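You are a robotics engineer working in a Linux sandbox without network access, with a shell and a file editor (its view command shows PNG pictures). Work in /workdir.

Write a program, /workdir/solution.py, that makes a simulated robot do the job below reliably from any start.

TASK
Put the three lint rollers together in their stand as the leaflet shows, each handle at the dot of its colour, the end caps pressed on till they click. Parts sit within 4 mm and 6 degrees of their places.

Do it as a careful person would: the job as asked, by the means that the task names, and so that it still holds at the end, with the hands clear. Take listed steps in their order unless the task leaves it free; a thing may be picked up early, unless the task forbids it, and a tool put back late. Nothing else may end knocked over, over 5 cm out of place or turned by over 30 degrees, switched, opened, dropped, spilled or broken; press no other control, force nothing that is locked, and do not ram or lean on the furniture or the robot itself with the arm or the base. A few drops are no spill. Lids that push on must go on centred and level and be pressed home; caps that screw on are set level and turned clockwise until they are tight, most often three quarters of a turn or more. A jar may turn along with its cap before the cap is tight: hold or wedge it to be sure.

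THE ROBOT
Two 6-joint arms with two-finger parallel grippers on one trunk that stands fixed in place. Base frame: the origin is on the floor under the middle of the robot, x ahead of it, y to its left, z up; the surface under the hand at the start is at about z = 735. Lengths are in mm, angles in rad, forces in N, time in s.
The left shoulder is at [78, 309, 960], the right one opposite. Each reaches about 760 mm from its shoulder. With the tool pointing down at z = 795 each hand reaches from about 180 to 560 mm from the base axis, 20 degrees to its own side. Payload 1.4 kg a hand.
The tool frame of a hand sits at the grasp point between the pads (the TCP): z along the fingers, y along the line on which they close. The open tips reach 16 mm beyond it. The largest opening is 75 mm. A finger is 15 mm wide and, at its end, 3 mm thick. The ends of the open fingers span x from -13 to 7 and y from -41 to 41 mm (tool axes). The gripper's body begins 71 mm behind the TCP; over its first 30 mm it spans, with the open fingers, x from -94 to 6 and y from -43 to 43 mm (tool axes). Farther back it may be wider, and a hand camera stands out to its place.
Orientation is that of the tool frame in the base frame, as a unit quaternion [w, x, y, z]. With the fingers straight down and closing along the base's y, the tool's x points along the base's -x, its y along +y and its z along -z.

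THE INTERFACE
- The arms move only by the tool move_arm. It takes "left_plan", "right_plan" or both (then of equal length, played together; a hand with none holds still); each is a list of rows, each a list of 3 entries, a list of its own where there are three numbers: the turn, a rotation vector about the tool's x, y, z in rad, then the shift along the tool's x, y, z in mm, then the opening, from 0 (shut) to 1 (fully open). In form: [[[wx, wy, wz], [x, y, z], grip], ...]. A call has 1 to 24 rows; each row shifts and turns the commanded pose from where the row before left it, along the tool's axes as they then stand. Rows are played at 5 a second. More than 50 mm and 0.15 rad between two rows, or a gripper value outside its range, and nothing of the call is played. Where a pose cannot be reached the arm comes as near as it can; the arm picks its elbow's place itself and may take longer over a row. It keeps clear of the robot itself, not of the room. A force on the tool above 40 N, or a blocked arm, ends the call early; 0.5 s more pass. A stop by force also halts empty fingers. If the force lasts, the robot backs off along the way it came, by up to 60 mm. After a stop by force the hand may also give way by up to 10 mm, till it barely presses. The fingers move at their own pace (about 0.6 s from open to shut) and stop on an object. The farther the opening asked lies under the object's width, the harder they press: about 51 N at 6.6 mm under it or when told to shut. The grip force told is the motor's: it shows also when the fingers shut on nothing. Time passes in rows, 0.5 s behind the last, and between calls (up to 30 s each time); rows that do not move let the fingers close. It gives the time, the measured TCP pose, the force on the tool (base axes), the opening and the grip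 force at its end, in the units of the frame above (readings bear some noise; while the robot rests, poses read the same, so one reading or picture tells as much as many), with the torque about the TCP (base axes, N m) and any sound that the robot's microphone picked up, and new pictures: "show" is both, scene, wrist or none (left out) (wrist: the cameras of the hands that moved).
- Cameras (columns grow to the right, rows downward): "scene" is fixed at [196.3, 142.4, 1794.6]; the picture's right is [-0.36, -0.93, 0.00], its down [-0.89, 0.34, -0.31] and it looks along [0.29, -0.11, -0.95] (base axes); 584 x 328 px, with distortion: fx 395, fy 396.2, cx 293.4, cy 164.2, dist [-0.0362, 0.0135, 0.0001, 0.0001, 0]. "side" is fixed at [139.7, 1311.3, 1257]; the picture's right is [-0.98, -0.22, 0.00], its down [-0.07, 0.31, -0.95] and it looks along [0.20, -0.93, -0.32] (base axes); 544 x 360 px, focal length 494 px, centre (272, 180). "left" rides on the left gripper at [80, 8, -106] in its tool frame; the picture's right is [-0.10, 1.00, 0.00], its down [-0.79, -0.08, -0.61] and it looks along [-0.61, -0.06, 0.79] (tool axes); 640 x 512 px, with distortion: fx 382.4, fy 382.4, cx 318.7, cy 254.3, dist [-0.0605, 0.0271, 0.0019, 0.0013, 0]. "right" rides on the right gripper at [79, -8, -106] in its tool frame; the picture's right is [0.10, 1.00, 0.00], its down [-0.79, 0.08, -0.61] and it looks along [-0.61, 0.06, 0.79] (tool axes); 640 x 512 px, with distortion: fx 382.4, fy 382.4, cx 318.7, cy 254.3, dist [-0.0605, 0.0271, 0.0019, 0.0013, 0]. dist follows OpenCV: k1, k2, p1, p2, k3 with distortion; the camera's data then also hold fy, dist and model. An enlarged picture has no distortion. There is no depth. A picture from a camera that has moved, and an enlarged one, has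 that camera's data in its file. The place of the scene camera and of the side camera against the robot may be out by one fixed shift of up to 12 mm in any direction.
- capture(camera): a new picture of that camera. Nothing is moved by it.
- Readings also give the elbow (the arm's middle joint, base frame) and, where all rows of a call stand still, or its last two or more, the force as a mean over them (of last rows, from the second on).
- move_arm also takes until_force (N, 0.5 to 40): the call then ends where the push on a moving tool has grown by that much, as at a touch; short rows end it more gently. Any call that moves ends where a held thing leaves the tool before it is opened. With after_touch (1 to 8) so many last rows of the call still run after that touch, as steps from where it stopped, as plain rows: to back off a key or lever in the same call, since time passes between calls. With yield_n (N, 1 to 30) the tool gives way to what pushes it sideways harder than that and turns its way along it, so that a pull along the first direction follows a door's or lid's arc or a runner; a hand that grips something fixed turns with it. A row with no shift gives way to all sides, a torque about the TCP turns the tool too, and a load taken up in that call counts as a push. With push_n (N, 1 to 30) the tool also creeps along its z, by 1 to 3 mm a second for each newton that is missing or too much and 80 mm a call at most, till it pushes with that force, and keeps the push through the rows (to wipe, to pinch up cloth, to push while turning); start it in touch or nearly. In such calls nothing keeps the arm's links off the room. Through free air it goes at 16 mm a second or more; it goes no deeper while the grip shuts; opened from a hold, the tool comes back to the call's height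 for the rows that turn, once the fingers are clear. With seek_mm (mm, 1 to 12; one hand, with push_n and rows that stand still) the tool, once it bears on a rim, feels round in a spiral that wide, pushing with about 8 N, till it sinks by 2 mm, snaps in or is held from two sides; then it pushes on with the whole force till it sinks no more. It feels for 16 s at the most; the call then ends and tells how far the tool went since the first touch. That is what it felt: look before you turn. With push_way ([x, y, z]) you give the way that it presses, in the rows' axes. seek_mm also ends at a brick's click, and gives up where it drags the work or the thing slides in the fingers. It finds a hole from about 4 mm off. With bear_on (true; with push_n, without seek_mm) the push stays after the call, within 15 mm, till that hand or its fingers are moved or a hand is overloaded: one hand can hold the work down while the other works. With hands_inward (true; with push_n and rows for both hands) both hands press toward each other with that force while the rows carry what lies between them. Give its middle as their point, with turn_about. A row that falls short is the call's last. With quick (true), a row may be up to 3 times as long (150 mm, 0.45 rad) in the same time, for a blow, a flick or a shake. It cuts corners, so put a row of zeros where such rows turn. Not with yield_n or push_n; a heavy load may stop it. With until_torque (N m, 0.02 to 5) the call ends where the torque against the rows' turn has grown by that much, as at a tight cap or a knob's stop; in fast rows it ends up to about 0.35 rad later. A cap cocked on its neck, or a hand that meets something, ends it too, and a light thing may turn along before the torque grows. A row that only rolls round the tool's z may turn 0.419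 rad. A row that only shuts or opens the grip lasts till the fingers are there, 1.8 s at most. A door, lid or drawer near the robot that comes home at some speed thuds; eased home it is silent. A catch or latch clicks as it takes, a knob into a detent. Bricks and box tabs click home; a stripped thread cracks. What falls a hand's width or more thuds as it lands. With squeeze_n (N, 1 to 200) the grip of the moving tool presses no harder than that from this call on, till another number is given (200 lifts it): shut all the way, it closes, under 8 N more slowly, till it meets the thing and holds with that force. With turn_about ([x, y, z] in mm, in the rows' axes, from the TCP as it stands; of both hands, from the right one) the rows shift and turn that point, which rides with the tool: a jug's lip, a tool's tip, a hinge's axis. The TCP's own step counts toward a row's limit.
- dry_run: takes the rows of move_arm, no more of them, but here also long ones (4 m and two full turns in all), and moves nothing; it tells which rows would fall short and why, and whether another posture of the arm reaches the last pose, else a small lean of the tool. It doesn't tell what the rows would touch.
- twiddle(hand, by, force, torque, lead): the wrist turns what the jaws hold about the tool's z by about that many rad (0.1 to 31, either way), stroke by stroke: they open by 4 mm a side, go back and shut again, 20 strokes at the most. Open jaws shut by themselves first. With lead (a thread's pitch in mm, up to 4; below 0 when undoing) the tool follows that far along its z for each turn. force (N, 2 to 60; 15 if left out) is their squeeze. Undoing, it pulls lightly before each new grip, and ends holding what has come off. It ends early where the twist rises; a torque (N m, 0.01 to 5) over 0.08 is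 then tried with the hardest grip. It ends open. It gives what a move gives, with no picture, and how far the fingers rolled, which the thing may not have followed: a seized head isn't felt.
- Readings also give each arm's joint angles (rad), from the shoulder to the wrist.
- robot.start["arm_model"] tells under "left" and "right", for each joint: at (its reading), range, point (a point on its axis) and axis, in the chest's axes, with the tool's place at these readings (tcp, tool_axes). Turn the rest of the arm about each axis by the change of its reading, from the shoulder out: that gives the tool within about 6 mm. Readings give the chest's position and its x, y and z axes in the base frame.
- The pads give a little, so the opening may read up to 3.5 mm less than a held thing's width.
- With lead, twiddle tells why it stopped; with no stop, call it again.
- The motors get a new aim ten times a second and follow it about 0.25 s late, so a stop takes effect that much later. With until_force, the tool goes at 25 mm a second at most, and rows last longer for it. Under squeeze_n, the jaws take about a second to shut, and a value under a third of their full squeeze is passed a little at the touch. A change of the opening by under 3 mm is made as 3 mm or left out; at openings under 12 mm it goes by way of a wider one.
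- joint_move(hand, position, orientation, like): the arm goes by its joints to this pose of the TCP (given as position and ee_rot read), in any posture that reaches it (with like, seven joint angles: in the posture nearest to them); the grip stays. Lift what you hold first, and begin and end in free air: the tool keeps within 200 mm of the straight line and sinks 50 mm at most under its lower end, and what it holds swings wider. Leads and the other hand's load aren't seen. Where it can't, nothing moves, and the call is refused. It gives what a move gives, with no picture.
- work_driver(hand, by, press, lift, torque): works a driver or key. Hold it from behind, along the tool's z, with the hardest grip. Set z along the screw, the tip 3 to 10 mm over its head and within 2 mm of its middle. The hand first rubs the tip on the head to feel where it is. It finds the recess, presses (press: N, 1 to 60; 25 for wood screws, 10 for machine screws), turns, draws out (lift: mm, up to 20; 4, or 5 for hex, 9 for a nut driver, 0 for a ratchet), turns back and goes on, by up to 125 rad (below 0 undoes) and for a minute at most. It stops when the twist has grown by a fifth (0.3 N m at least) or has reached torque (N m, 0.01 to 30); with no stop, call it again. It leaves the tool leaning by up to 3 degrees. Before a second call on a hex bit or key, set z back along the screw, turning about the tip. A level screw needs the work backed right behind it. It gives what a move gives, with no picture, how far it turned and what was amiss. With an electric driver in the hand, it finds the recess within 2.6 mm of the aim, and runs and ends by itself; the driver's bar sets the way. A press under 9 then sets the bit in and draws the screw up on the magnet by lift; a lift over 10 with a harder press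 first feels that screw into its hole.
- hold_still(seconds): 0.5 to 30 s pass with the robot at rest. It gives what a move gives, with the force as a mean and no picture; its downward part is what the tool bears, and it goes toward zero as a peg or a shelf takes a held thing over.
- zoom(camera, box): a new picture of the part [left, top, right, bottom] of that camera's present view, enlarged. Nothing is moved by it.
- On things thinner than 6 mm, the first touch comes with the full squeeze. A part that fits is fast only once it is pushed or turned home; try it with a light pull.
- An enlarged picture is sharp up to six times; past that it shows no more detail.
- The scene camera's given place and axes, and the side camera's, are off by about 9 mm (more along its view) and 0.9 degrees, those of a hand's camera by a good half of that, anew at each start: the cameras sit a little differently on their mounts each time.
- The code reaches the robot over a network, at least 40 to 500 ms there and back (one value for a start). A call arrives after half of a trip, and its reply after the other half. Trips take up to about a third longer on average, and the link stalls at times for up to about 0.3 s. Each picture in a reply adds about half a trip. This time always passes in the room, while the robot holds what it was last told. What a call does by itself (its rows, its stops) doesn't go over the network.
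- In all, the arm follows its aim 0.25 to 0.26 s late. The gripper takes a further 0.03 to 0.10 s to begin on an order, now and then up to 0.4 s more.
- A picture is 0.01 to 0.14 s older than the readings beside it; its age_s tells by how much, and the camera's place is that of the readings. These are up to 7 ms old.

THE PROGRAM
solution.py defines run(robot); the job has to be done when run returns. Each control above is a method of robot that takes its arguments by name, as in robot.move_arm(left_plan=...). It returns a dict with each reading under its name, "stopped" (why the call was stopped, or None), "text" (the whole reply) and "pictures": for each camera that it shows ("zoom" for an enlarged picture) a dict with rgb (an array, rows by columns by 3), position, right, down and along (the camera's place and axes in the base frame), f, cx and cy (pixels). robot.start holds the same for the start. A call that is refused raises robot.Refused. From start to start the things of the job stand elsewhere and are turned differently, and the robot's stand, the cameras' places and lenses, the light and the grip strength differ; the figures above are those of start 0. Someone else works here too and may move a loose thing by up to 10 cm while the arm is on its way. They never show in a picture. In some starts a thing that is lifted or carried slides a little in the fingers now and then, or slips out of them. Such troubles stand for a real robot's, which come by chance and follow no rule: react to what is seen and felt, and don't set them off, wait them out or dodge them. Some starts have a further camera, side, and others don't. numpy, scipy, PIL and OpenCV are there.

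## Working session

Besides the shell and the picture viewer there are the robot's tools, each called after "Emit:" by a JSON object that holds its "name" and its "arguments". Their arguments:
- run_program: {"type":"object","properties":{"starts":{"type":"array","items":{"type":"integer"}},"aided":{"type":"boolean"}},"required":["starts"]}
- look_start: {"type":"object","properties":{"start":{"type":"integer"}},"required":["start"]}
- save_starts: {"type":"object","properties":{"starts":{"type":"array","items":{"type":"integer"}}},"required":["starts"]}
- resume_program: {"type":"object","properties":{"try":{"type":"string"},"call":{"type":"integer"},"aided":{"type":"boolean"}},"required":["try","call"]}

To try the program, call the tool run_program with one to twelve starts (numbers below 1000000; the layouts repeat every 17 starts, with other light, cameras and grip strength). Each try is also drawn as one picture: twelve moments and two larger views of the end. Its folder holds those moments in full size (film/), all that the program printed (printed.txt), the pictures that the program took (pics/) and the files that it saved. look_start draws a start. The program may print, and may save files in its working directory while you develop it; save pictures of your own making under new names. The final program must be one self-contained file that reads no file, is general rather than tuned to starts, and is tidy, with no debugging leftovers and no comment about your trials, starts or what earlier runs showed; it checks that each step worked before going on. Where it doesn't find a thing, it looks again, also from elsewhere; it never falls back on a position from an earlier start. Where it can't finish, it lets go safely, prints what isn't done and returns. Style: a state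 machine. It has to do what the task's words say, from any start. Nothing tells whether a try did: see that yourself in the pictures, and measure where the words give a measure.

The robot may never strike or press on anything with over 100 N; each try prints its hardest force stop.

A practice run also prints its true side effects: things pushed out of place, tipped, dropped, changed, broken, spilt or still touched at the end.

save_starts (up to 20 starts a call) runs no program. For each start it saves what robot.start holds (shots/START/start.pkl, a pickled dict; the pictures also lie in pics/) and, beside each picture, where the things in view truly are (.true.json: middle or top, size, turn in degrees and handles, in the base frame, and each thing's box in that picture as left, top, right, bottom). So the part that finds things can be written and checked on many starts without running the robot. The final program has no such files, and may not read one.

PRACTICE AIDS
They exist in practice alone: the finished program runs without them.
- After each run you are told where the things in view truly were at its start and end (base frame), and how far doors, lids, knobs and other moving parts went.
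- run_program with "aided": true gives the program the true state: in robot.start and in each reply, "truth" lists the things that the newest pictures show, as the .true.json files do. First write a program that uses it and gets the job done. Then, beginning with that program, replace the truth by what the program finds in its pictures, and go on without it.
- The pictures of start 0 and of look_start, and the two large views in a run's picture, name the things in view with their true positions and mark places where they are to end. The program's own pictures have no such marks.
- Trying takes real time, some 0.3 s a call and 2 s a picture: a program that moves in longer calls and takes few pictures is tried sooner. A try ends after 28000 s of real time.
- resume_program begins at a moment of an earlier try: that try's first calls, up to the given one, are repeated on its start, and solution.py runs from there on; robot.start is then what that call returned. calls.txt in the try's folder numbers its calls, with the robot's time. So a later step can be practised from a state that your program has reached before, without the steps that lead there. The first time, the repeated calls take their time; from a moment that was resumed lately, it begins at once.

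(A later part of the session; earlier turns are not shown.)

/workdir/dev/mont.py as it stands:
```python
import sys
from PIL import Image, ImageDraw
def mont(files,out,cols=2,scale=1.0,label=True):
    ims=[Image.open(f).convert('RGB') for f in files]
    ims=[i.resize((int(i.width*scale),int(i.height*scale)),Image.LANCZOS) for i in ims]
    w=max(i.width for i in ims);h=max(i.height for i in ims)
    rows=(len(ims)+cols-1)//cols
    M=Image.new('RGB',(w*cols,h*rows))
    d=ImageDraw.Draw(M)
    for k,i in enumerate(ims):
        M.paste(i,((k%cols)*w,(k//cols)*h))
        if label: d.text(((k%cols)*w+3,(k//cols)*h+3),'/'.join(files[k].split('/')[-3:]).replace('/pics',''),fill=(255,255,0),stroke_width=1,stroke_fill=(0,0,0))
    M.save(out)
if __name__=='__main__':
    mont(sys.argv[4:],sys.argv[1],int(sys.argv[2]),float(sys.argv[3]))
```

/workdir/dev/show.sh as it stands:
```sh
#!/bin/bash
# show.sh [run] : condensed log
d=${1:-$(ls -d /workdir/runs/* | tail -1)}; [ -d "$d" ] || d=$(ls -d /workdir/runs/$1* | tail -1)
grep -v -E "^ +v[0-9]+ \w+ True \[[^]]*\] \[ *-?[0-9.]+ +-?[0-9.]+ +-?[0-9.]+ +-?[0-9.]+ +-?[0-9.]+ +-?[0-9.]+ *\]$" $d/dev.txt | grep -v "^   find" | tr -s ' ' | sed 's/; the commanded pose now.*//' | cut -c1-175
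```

```bash
cd /workdir; dev/show.sh 029_start14 | head -150; tail -1 runs/029_start*/dev.txt
```

```text
#0 t0 SURVEY l [ 261. 89. 1004.] p1 o 74.90 g 0.10 F [-0.4 -0.3 -0.5] 
#19 t8.3 CHOOSE l [ 181. 560. 1005.] p15 o 74.90 g 0.00 F [0.8 1.4 0.2] 
 plan handle0 [376. 275. 744.] 35.21 left pitch 8 yaw 0 cpu 0.07
#19 t8.3 CALIBRATE handle0 l [ 181. 560. 1005.] p15 o 74.90 g 0.00 F [0.8 1.4 0.2] 
#27 t33.2 CHOOSE handle0 l [291. 143. 951.] p19 o 74.90 g 0.00 F [ 0.5 -0.1 0.8] 
 plan handle0 [375. 279. 744.] 35.32 left pitch 8 yaw -0 cpu 0.07
#27 t33.2 FETCH handle0 l [291. 143. 951.] p19 o 74.90 g 0.00 F [ 0.5 -0.1 0.8] 
 settle True 2 [1.8 0.4 3.1] -> [-0.5 0.2 0.2]
 pinch 7.70 8.20 0.00
 pinch 7.55 8.40 0.10
 #45 move_arm stopped in row 3 (left hand): the held thing left the tool; the commanded pose is now the measured one | stopped in row 3 (left hand): the held thing left the to
 pinch 7.40 7.70 4.70
 pinch 7.55 7.70 3.30
 pinch 7.70 7.70 2.10
 pinch 7.85 7.70 1.30
#51 t70.1 RAISE_HANDLE handle0 l [431. 279. 754.] p8 o 7.70 g 1.30 F [-0.4 -0.2 -0.4] | in hand [-1.6 -0. 10.6] a98 tilt 90.1
#54 t75.8 INSERT handle0 l [369. 280. 868.] p10 o 7.00 g 54.50 F [-2. -0.4 -0.5] | in hand [-4.9 0. 16.3] a29 tilt 39.3
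 cap moved [ 0.61 0.55 0.01 0.09 0.03 -0.28]
 settle True 3 [ 0.3 -1. 5.9] -> [ 2.4 -1.9 7. ]
#69 t93.0 watch l [394. 53. 940.] p29 o 7.00 g 54.40 F [-0.1 0.8 -0.7] | in hand [-4.1 0.1 15.4] a29 tilt 0.2 off [ 2.4 -1.9] h52.0
#70 t95.0 watch l [395. 52. 925.] p27 o 7.00 g 54.20 F [0.4 0.5 0.7] | in hand [-4.1 0.1 15.4] a29 tilt 2.1 off [-0.2 0.8] h35.9
#70 t95.0 SEAT handle0 l [395. 52. 925.] p27 o 7.00 g 54.20 F [0.4 0.5 0.7] | in hand [-4.1 0.1 15.4] a29 tilt 2.1 off [-0.2 0.8] h35.9
#71 t97.0 watch l [392. 55. 898.] p29 o 7.00 g 53.40 F [ 0.5 -1.1 3.5] | in hand [-4.1 0.1 15.4] a29 tilt 0.2 off [ 0.7 -0.4] h9.3
#73 t100.5 CHECK handle0 l [364. 55. 949.] p29 o 24.00 g 0.10 F [ 0.2 0. -1.9] 
 v76 handle0 True [130 0.83 u0.34 s0] [131 0.84 u0.34 s0] [ 0.4 0.3 -0.1 0.6 -0.4 0.1]
 sits -0.02
#76 t103.2 CHOOSE handle0 l [324. 152. 996.] p21 o 24.00 g 0.10 F [ 1.1 -0.2 0.2] 
 plan handle1 [378. 353. 744.] 41.75 left pitch 15 yaw -6 cpu 0.06
#76 t103.2 FETCH handle1 l [324. 152. 996.] p21 o 24.00 g 0.10 F [ 1.1 -0.2 0.2] 
 v82 handle1 True [116 0.75 u0.56 s2] [117 0.76 u0.53 s1] [ 0.4 0.7 -1.2 0.1 -0.1 0. ]
 v84 handle1 True [118 0.77 u0.65 s1] [120 0.78 u0.66 s0] [-0.3 -0.1 0.3 0. 0.1 -0.1]
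 settle True 3 [-2.5 -1.4 1.6] -> [-0.6 -1.5 -0.5]
 pinch 7.85 7.90 0.20
 pinch 7.70 8.20 0.20
 pinch 7.55 8.20 0.00
 pinch 7.40 8.40 0.10
 pinch 7.25 7.70 4.30
 pinch 7.40 7.70 3.30
 pinch 7.55 7.70 2.00
 pinch 7.70 7.70 1.10
#105 t150.4 RAISE_HANDLE handle1 l [429. 346. 753.] p14 o 7.70 g 1.10 F [ 0.2 0. -0.2] | in hand [-3.2 0. 10.5] a104 tilt 90.1
#108 t156.4 INSERT handle1 l [366. 352. 868.] p10 o 6.70 g 54.40 F [-2.2 0.1 -0.5] | in hand [-4.8 -0. 18.5] a30 tilt 39.9
 v116 handle1 True [118 0.92 u0.36 s0] [123 0.95 u0.72 s0] [-0.8 -2.4 -1.9 -0.4 0.1 -0.2]
 settle True 3 [ 2.2 -0.9 7.5] -> [ 4.1 -1.1 7.8]
#121 t170.9 watch l [395. 202. 945.] p29 o 6.70 g 53.50 F [ 0.3 -0.3 -0.1] | in hand [-5.6 -0.1 21.1] a30 tilt 0.1 off [ 4.1 -1.1] h52.8
#122 t172.9 watch l [396. 202. 935.] p27 o 6.70 g 53.90 F [-2.5 0.4 4.3] | in hand [-5.6 -0.1 21.1] a30 tilt 2.1 off [-0.7 -0.1] h42.5
 settle True 2 [1.6 0.5 6.9] -> [ 3.2 -0.5 7. ]
#128 t178.9 watch l [396. 202. 945.] p29 o 6.70 g 54.10 F [-0.1 -0.2 -0.2] | in hand [-5.6 -0.1 21.2] a30 tilt 0.6 off [ 3.2 -0.5] h52.0
#129 t180.9 watch l [396. 203. 935.] p27 o 6.70 g 54.10 F [-2.8 0.9 4.3] | in hand [-5.6 -0.1 21.2] a30 tilt 2.6 off [-2. 1.2] h42.3
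 settle True 3 [1.6 0.9 6.5] -> [ 3.8 -0.9 7.6]
#136 t188.6 watch l [395. 203. 945.] p29 o 6.70 g 53.90 F [ 0.4 -0.2 0.2] | in hand [-5.6 -0.1 21.2] a30 tilt 0.3 off [ 3.8 -0.9] h52.6
#137 t190.6 watch l [396. 203. 935.] p27 o 6.70 g 53.70 F [-3.4 1. 5.8] | in hand [-5.6 -0.1 21.2] a30 tilt 2.3 off [-1.1 0.6] h42.0
 settle True 3 [ 2.9 -0.1 7.8] -> [ 3.8 -0.9 8. ]
#144 t198.1 watch l [395. 203. 946.] p29 o 6.70 g 53.90 F [-0.8 -0.6 0.1] | in hand [-5.6 -0.1 21.2] a30 tilt 0.4 off [ 3.8 -0.9] h53.0
#145 t200.1 watch l [396. 203. 936.] p27 o 6.70 g 54.20 F [-4. -0.1 3.8] | in hand [-5.6 -0.1 21.2] a30 tilt 2.5 off [-1.6 1.2] h42.4
 settle True 1 [3.1 0.3 7.4] -> [ 3.5 -1. 7. ]
#150 t204.7 watch l [395. 203. 945.] p29 o 6.70 g 54.20 F [-0.7 -0.6 -1.1] | in hand [-5.6 -0.1 21.3] a30 tilt 0.5 off [ 3.5 -1. ] h52.0
#151 t206.8 watch l [396. 203. 936.] p27 o 6.70 g 53.70 F [-3. -0.5 4.4] | in hand [-5.6 -0.1 21.3] a30 tilt 2.4 off [-1.2 0.8] h42.5
 settle True 3 [1.3 1.8 6. ] -> [ 2.9 -0.7 5.9]
#158 t214.0 watch l [396. 203. 944.] p29 o 6.70 g 54.60 F [-0.3 -0.1 -0.5] | in hand [-5.6 -0.1 21.2] a30 tilt 0.9 off [ 2.9 -0.7] h50.9
#159 t215.9 watch l [396. 203. 935.] p27 o 6.70 g 53.50 F [-2.7 0.5 4. ] | in hand [-5.6 -0.1 21.2] a30 tilt 2.7 off [-1.2 1. ] h42.1
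 settle True 1 [3.9 1.7 7.5] -> [ 3.6 -0.7 7.6]
#164 t220.6 watch l [395. 203. 945.] p29 o 6.70 g 53.30 F [-2.1 0.8 -0.1] | in hand [-5.6 -0.1 21.3] a30 tilt 0.5 off [ 3.6 -0.7] h52.6
#165 t222.6 watch l [396. 204. 935.] p27 o 6.70 g 54.20 F [-2. 0.8 4.8] | in hand [-5.6 -0.1 21.3] a30 tilt 2.6 off [-1.1 1.9] h42.3
 settle False 10 [3.3 2. 7.5] -> [ 3.9 -0.5 8.9]
!!!! TROUBLE the handle does not go on
#181 t241.5 RECOVER handle1 l [389. 205. 957.] p30 o 6.70 g 53.50 F [-2. 0. -1.6] | in hand [-5.6 -0.1 21.2] a30 tilt 0.2 off [-1.2 2.2] h64.6
#182 t242.3 SURVEY handle1 l [389. 206. 964.] p30 o 6.70 g 53.60 F [ 0.6 0.7 -1.3] | in hand [-5.6 -0.1 21.2] a30 tilt 0.2 off [-0.8 2. ] h71.1
 v0 refill1 True [122 0.75 u0.56 s0] [125 0.77 u0.43 s0] [ 0.1 0.1 0.1 0. -0.1 -3.7]
#198 t246.6 CHOOSE handle1 l [ 179. 564. 1004.] p17 o 6.70 g 53.60 F [ 0.6 -0.7 -0.3] | in hand [-5.6 -0.1 21.2] a30 tilt 12.8
#198 t246.6 INSERT handle1 l [ 179. 564. 1004.] p17 o 6.70 g 53.60 F [ 0.6 -0.7 -0.3] | in hand [-5.6 -0.1 21.2] a30 tilt 12.8
 settle True 5 [ 0.6 -0.2 7.2] -> [ 4.5 -1.1 8.4]
#213 t267.2 watch l [393. 198. 946.] p30 o 6.70 g 53.80 F [ 0.9 -0.5 -0.4] | in hand [-5.6 -0.1 21.2] a30 tilt 0.1 off [ 4.5 -1.1] h53.4
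#214 t269.2 watch l [393. 199. 935.] p27 o 6.70 g 54.40 F [-2.3 0.8 3. ] | in hand [-5.6 -0.1 21.2] a30 tilt 2.4 off [-1.7 0.9] h42.3
 settle True 3 [ 1.7 -0.1 6.9] -> [ 3.4 -0.7 7.4]
#221 t276.3 watch l [393. 199. 945.] p29 o 6.70 g 54.00 F [-0.9 0.4 -1.3] | in hand [-5.6 -0.1 21.3] a30 tilt 0.4 off [ 3.4 -0.7] h52.4
#222 t278.3 watch l [393. 200. 935.] p27 o 6.70 g 53.70 F [-3.3 1. 6.1] | in hand [-5.6 -0.1 21.3] a30 tilt 2.5 off [-2.1 1.9] h42.2
 settle True 3 [2.2 1.4 6.9] -> [ 4. -0.9 7.7]
#229 t285.5 watch l [393. 199. 945.] p30 o 6.70 g 54.50 F [ 0. 0.1 -0.4] | in hand [-5.6 -0.1 21.3] a30 tilt 0.3 off [ 4. -0.9] h52.7
#230 t287.6 watch l [393. 199. 935.] p28 o 6.70 g 53.90 F [-2. -0.3 5.3] | in hand [-5.6 -0.1 21.3] a30 tilt 2.1 off [-1.1 0.7] h42.5
 cap moved [ 0.69 -0.02 -0.38 0.07 0.18 -0.17]
 settle True 1 [2.5 1.1 6.8] -> [ 3.6 -0.4 7.1]
#237 t293.4 watch l [392. 200. 945.] p30 o 6.70 g 53.70 F [ 0.2 -0.4 0.3] | in hand [-5.6 -0.1 21.2] a30 tilt 0.2 off [ 3.5 -0.4] h52.1
#238 t295.5 watch l [393. 200. 935.] p28 o 6.70 g 54.10 F [-2.2 1. 6.5] | in hand [-5.6 -0.1 21.2] a30 tilt 2.1 off [-0.9 1.7] h42.4
 settle True 1 [2.2 1.5 6.7] -> [ 3.5 -0.4 6.9]
#243 t300.3 watch l [392. 199. 944.] p30 o 6.70 g 54.30 F [-0.1 0.4 0.3] | in hand [-5.6 -0.1 21.2] a30 tilt 0.2 off [ 3.5 -0.4] h51.9
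#244 t302.3 watch l [393. 200. 935.] p28 o 6.70 g 54.00 F [-2.4 0.4 4.2] | in hand [-5.6 -0.1 21.2] a30 tilt 2.2 off [-1.1 1.7] h42.4
 settle True 2 [0.1 0.9 5.3] -> [ 3.1 -0.6 6.3]
#250 t307.9 watch l [392. 199. 944.] p30 o 6.70 g 54.20 F [ 1. -0.1 -0.4] | in hand [-5.6 -0.1 21.2] a30 tilt 0.3 off [ 3.1 -0.6] h51.3
#251 t309.7 watch l [393. 200. 935.] p28 o 6.70 g 54.10 F [-1.7 1.4 4.6] | in hand [-5.6 -0.1 21.2] a30 tilt 2.0 off [-1.1 1. ] h42.4
 settle True 2 [1.6 0.5 6.1] -> [ 3.1 -0.7 6. ]
#257 t315.6 watch l [392. 199. 944.] p30 o 6.70 g 53.70 F [ 0.7 -0.3 -0.3] | in hand [-5.6 -0.1 21.2] a30 tilt 0.3 off [ 3.1 -0.7] h51.0
#258 t317.4 watch l [393. 199. 935.] p28 o 6.70 g 54.20 F [-1.3 0.7 5.7] | in hand [-5.6 -0.1 21.2] a30 tilt 2.1 off [-1.1 1.2] h42.2
 settle True 5 [-1. 0.4 4.7] -> [ 2.7 -0.4 5.8]
#267 t327.6 watch l [393. 200. 943.] p29 o 6.70 g 54.30 F [-0.1 0. -0.6] | in hand [-5.6 -0.1 21.2] a30 tilt 0.6 off [ 2.7 -0.4] h50.8
#268 t329.5 watch l [393. 200. 935.] p28 o 6.70 g 53.90 F [-1. -0.1 5.1] | in hand [-5.6 -0.1 21.2] a30 tilt 2.1 off [-1.2 1. ] h42.1
!!!! TROUBLE the handle does not go on
#268 t329.5 RECOVER handle1 l [393. 200. 935.] p28 o 6.70 g 53.90 F [-1. -0.1 5.1] | in hand [-5.6 -0.1 21.2] a30 tilt 2.1 off [-1.2 1. ] h42.1
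#269 t330.7 SURVEY handle1 l [393. 199. 963.] p28 o 6.70 g 54.30 F [-0.7 0. -0.4] | in hand [-5.6 -0.1 21.2] a30 tilt 2.1 off [-1.1 0.5] h70.0
 v0 refill1 True [123 0.75 u0.51 s0] [123 0.75 u0.49 s0] [ 0. 0. 0.1 -0. -0. -0.1]
#285 t335.0 CHOOSE handle1 l [ 176. 563. 1003.] p16 o 6.70 g 53.60 F [ 0.2 -1. -1. ] | in hand [-5.6 -0.1 21.2] a30 tilt 13.4
#285 t335.0 PUT_BACK handle1 l [ 176. 563. 1003.] p16 o 6.70 g 53.60 F [ 0.2 -1. -1. ] | in hand [-5.6 -0.1 21.2] a30 tilt 13.4
#292 t354.3 SURVEY handle1 l [411. 339. 812.] p15 o 23.50 g 0.00 F [ 0.9 -0.9 -0.8] 
 v0 refill1 True [124 0.76 u0.60 s0] [122 0.75 u0.51 s0] [ 0. 0. 0. -0. 0. 0.]
#308 t358.0 CHOOSE handle1 l [ 178. 563. 1007.] p18 o 23.50 g 0.00 F [-1. 0.9 -1.4] 
 plan handle2 [336. 414. 744.] 33.67 left pitch -0 yaw 1 cpu 0.06
#308 t358.0 FETCH handle2 l [ 178. 563. 1007.] p18 o 23.50 g 0.00 F [-1. 0.9 -1.4] 
 v311 handle1 True [140 0.71 u0.33 s1] [158 0.79 u0.42 s0] [ 0.4 0.3 -0.1 0.1 -0.4 -0.1]
 v314 handle2 False [3 0.02 u0.01 s0] [41 0.37 u0.00 s16] [ 16.3 -0.3 -12.5 0.2 -0.4 -0. ]
!!!! TROUBLE a handle is not where it was
#314 t374.6 RECOVER handle2 l [391. 415. 818.] p0 o 29.50 g 0.10 F [-2.7 -0.9 -0.4] 
#315 t376.6 SURVEY handle2 l [393. 414. 867.] p0 o 29.50 g 0.10 F [0.9 1.1 0. ] 
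 v0 refill1 True [125 0.77 u0.59 s0] [127 0.78 u0.55 s0] [ 0. 0.1 0.1 0. -0. 3.8]
#331 t380.2 CHOOSE handle2 l [ 178. 565. 1008.] p18 o 29.50 g 0.10 F [-0.1 1.8 1.1] 
 plan handle2 [253. 435. 744.] 43.91 left pitch 8 yaw 1 cpu 0.06
#331 t380.2 FETCH handle2 l [ 178. 565. 1008.] p18 o 29.50 g 0.10 F [-0.1 1.8 1.1] 
 settle True 3 [-3.4 -1.2 1.7] -> [ 1. -0.3 0.5]
 pinch 7.70 7.70 3.10
 pinch 7.85 7.70 2.60
 pinch 8.00 7.70 1.60
#350 t414.8 RAISE_HANDLE handle2 l [310. 435. 755.] p7 o 7.70 g 1.60 F [ 1. 0.1 -0.1] | in hand [ 0.8 -0. 11.2] a97 tilt 89.9
#353 t420.3 INSERT handle2 l [245. 433. 873.] p9 o 6.70 g 54.10 F [ 0. -0.6 -0.3] | in hand [-6.4 -0.2 24.2] a31 tilt 40.7
 v356 handle2 True [99 0.80 u0.45 s2] [125 0.96 u0.78 s1] [-1.4 -5.6 -1. -3.2 0.9 -1.1]
 settle True 5 [2.4 1. 6.6] -> [ 3.3 -1.5 7. ]
#368 t439.2 watch l [392. 126. 948.] p28 o 6.50 g 54.50 F [ 0. 0.6 -0.2] | in hand [-3.5 0.1 23.9] a28 tilt 0.2 off [ 3.4 -1.5] h52.0
#369 t441.2 watch l [393. 125. 932.] p26 o 6.50 g 53.90 F [-0.1 1. -0.3] | in hand [-3.5 0.1 23.9] a28 tilt 2.4 off [-0.8 1. ] h34.9
#369 t441.2 SEAT handle2 l [393. 125. 932.] p26 o 6.50 g 53.90 F [-0.1 1. -0.3] | in hand [-3.5 0.1 23.9] a28 tilt 2.4 off [-0.8 1. ] h34.9
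#370 t443.5 watch l [387. 127. 905.] p28 o 6.50 g 54.50 F [ 0.8 -1.5 4.3] | in hand [-3.5 0.1 23.9] a28 tilt 0.6 off [-0.1 -1.2] h8.9
#372 t446.9 CHECK handle2 l [360. 135. 959.] p29 o 24.50 g 0.20 F [ 0.2 -0.3 -2.2] 
 v375 handle0 True [113 0.84 u0.38 s0] [114 0.83 u0.21 s0] [ 0.1 0.1 -0. 0.1 -0. 0.1]
 v375 handle2 True [150 0.88 u0.32 s1] [149 0.88 u0.25 s1] [ 0.6 0.3 0.3 0.8 -0.3 -0.2]
 sits 0.31
#375 t449.2 CHOOSE handle2 l [322. 150. 994.] p20 o 24.50 g 0.10 F [ 0.1 -0.2 -0.7] 
 plan handle1 [356. 357. 744.] 44.45 left pitch 8 yaw -1 cpu 0.07
#375 t449.2 FETCH handle1 l [322. 150. 994.] p20 o 24.50 g 0.10 F [ 0.1 -0.2 -0.7] 
 v383 handle1 True [110 0.72 u0.46 s7] [111 0.73 u0.44 s0] [-1. 0.2 -0.2 -0.1 0.6 0.1]
 settle True 1 [ 0. -0.5 2.9] -> [-0.3 -0.2 0.1]
 v386 handle1 True [115 0.76 u0.56 s14] [112 0.74 u0.42 s1] [ 0.6 -0.1 -0.4 0. 0.5 0. ]
 pinch 8.00 8.90 0.00
 pinch 7.85 7.70 1.50
#390 t468.2 RAISE_HANDLE handle1 l [411. 354. 754.] p8 o 7.70 g 1.50 F [-0.8 -0.5 1.6] | in hand [-0.3 -0. 10.7] a98 tilt 90.3
#393 t474.1 INSERT handle1 l [347. 355. 870.] p10 o 6.70 g 54.00 F [-1.5 -0.3 -0.7] | in hand [-5.5 -0.1 21.5] a30 tilt 39.9
 settle True 3 [ 1.6 -0.1 7. ] -> [ 3.5 -1.5 7.8]
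#406 t488.4 watch l [393. 198. 946.] p29 o 6.70 g 54.10 F [ 0.1 -0.1 -0.4] | in hand [-5.3 -0.1 21.4] a29 tilt 0.2 off [ 3.5 -1.5] h52.8
#407 t490.5 watch l [396. 198. 930.] p27 o 6.70 g 53.80 F [-0.1 -0.2 -0.8] | in hand [-5.3 -0.1 21.4] a29 tilt 2.2 off [ 1.4 -0.1] h36.7
#407 t490.5 SEAT handle1 l [396. 198. 930.] p27 o 6.70 g 53.80 F [-0.1 -0.2 -0.8] | in hand [-5.3 -0.1 21.4] a29 tilt 2.2 off [ 1.4 -0.1] h36.7
#408 t492.5 watch l [390. 199. 900.] p30 o 6.70 g 54.20 F [1.4 0.5 3.2] | in hand [-5.3 -0.1 21.4] a29 tilt 0.5 off [ 2.8 -0.8] h7.0
#410 t496.0 CHECK handle1 l [362. 206. 953.] p30 o 23.80 g 0.10 F [ 0.8 0. -0.8] 
 sits -0.49
#413 t498.2 CHOOSE handle1 l [321. 152. 992.] p20 o 23.80 g 0.00 F [-1. 0.4 -0.6] tail: option used in invalid context -- 1
```

```bash
cd /workdir && ls runs/029_start14/v01[0-3]*.jpg runs/029_start14/v0[34]*.jpg | tr '\n' ' '; grep -E "v(108|11[0-9]|12[0-9]) " runs/029_start14/dev.txt | tr -s ' '; for f in runs/029_start*/dev.txt; do tail -n 1 $f; done
```

```text
runs/029_start14/v0108.jpg runs/029_start14/v0111.jpg runs/029_start14/v0114.jpg runs/029_start14/v0116.jpg runs/029_start14/v0118.jpg runs/029_start14/v0124.jpg runs/029_start14/v0126.jpg runs/029_start14/v0131.jpg runs/029_start14/v0133.jpg runs/029_start14/v0139.jpg runs/029_start14/v0311.jpg runs/029_start14/v0314.jpg runs/029_start14/v0334.jpg runs/029_start14/v0337.jpg runs/029_start14/v0339.jpg runs/029_start14/v0344.jpg runs/029_start14/v0353.jpg runs/029_start14/v0356.jpg runs/029_start14/v0359.jpg runs/029_start14/v0361.jpg runs/029_start14/v0363.jpg runs/029_start14/v0375.jpg runs/029_start14/v0378.jpg runs/029_start14/v0381.jpg runs/029_start14/v0383.jpg runs/029_start14/v0386.jpg runs/029_start14/v0393.jpg runs/029_start14/v0396.jpg runs/029_start14/v0399.jpg runs/029_start14/v0401.jpg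 runs/029_start14/v0403.jpg runs/029_start14/v0413.jpg runs/029_start14/v0416.jpg runs/029_start14/v0418.jpg runs/029_start14/v0420.jpg runs/029_start14/v0423.jpg runs/029_start14/v0426.jpg runs/029_start14/v0428.jpg runs/029_start14/v0430.jpg runs/029_start14/v0436.jpg runs/029_start14/v0438.jpg runs/029_start14/v0441.jpg runs/029_start14/v0443.jpg runs/029_start14/v0447.jpg runs/029_start14/v0449.jpg runs/029_start14/v0453.jpg runs/029_start14/v0455.jpg runs/029_start14/v0467.jpg runs/029_start14/v0472.jpg runs/029_start14/v0473.jpg runs/029_start14/v0476.jpg runs/029_start14/v0477.jpg runs/029_start14/v0482.jpg runs/029_start14/v0484.jpg runs/029_start14/v0486.jpg runs/029_start14/v0489.jpg runs/029_start14/v0492.jpg  v111 stand0 True [111 0.99 u0.89 s2] [ 0.9 0.6 0.3 0.1 0.1 -0.1]
 v111 handle1 True [117 0.91 u0.67 s1] [ 0. 0.2 -0. 0.3 -0.1 -0.1]
 v114 stand0 True [68 1.00 u1.00 s6] [-1.1 0.6 -0.3 -0.1 0.1 0.2]
 v114 handle1 True [118 0.92 u0.43 s0] [-0. 0. -0. 0.1 0. -0. ]
 v116 stand0 True [75 1.00 u1.00 s4] [ 0.8 -0.6 0. -0.1 0. -0.1]
 v116 handle1 True [118 0.92 u0.36 s0] [123 0.95 u0.72 s0] [-0.8 -2.4 -1.9 -0.4 0.1 -0.2]
 v118 stand0 True [80 1.00 u1.00 s2] [-0.4 -0.4 -0.4 -0.1 0.1 -0.1]
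 v118 handle1 True [119 0.93 u0.71 s0] [ 0. 0. -0. -0. 0. -0.]
 v124 stand0 True [75 1.00 u1.00 s3] [ 0. 1.3 1. 0.2 -0. 0.1]
 v124 handle1 True [121 0.94 u0.88 s0] [-0. -0. -0.1 -0. 0. 0.1]
 v126 stand0 True [80 1.00 u1.00 s4] [ 0.4 -1. -0.5 -0.2 0.1 -0.1]
 v126 handle1 True [117 0.91 u0.61 s0] [-0. 0. 0. -0. 0. -0.]
END real 1778.49
END real 774.04
```

```bash
cd /workdir && python3 dev/mont.py tmp/o.jpg 3 1 runs/029_start14/v01{08,11,14,18}.jpg runs/029_start14/v0{403,363}.jpg
```

```text
(no output)
```

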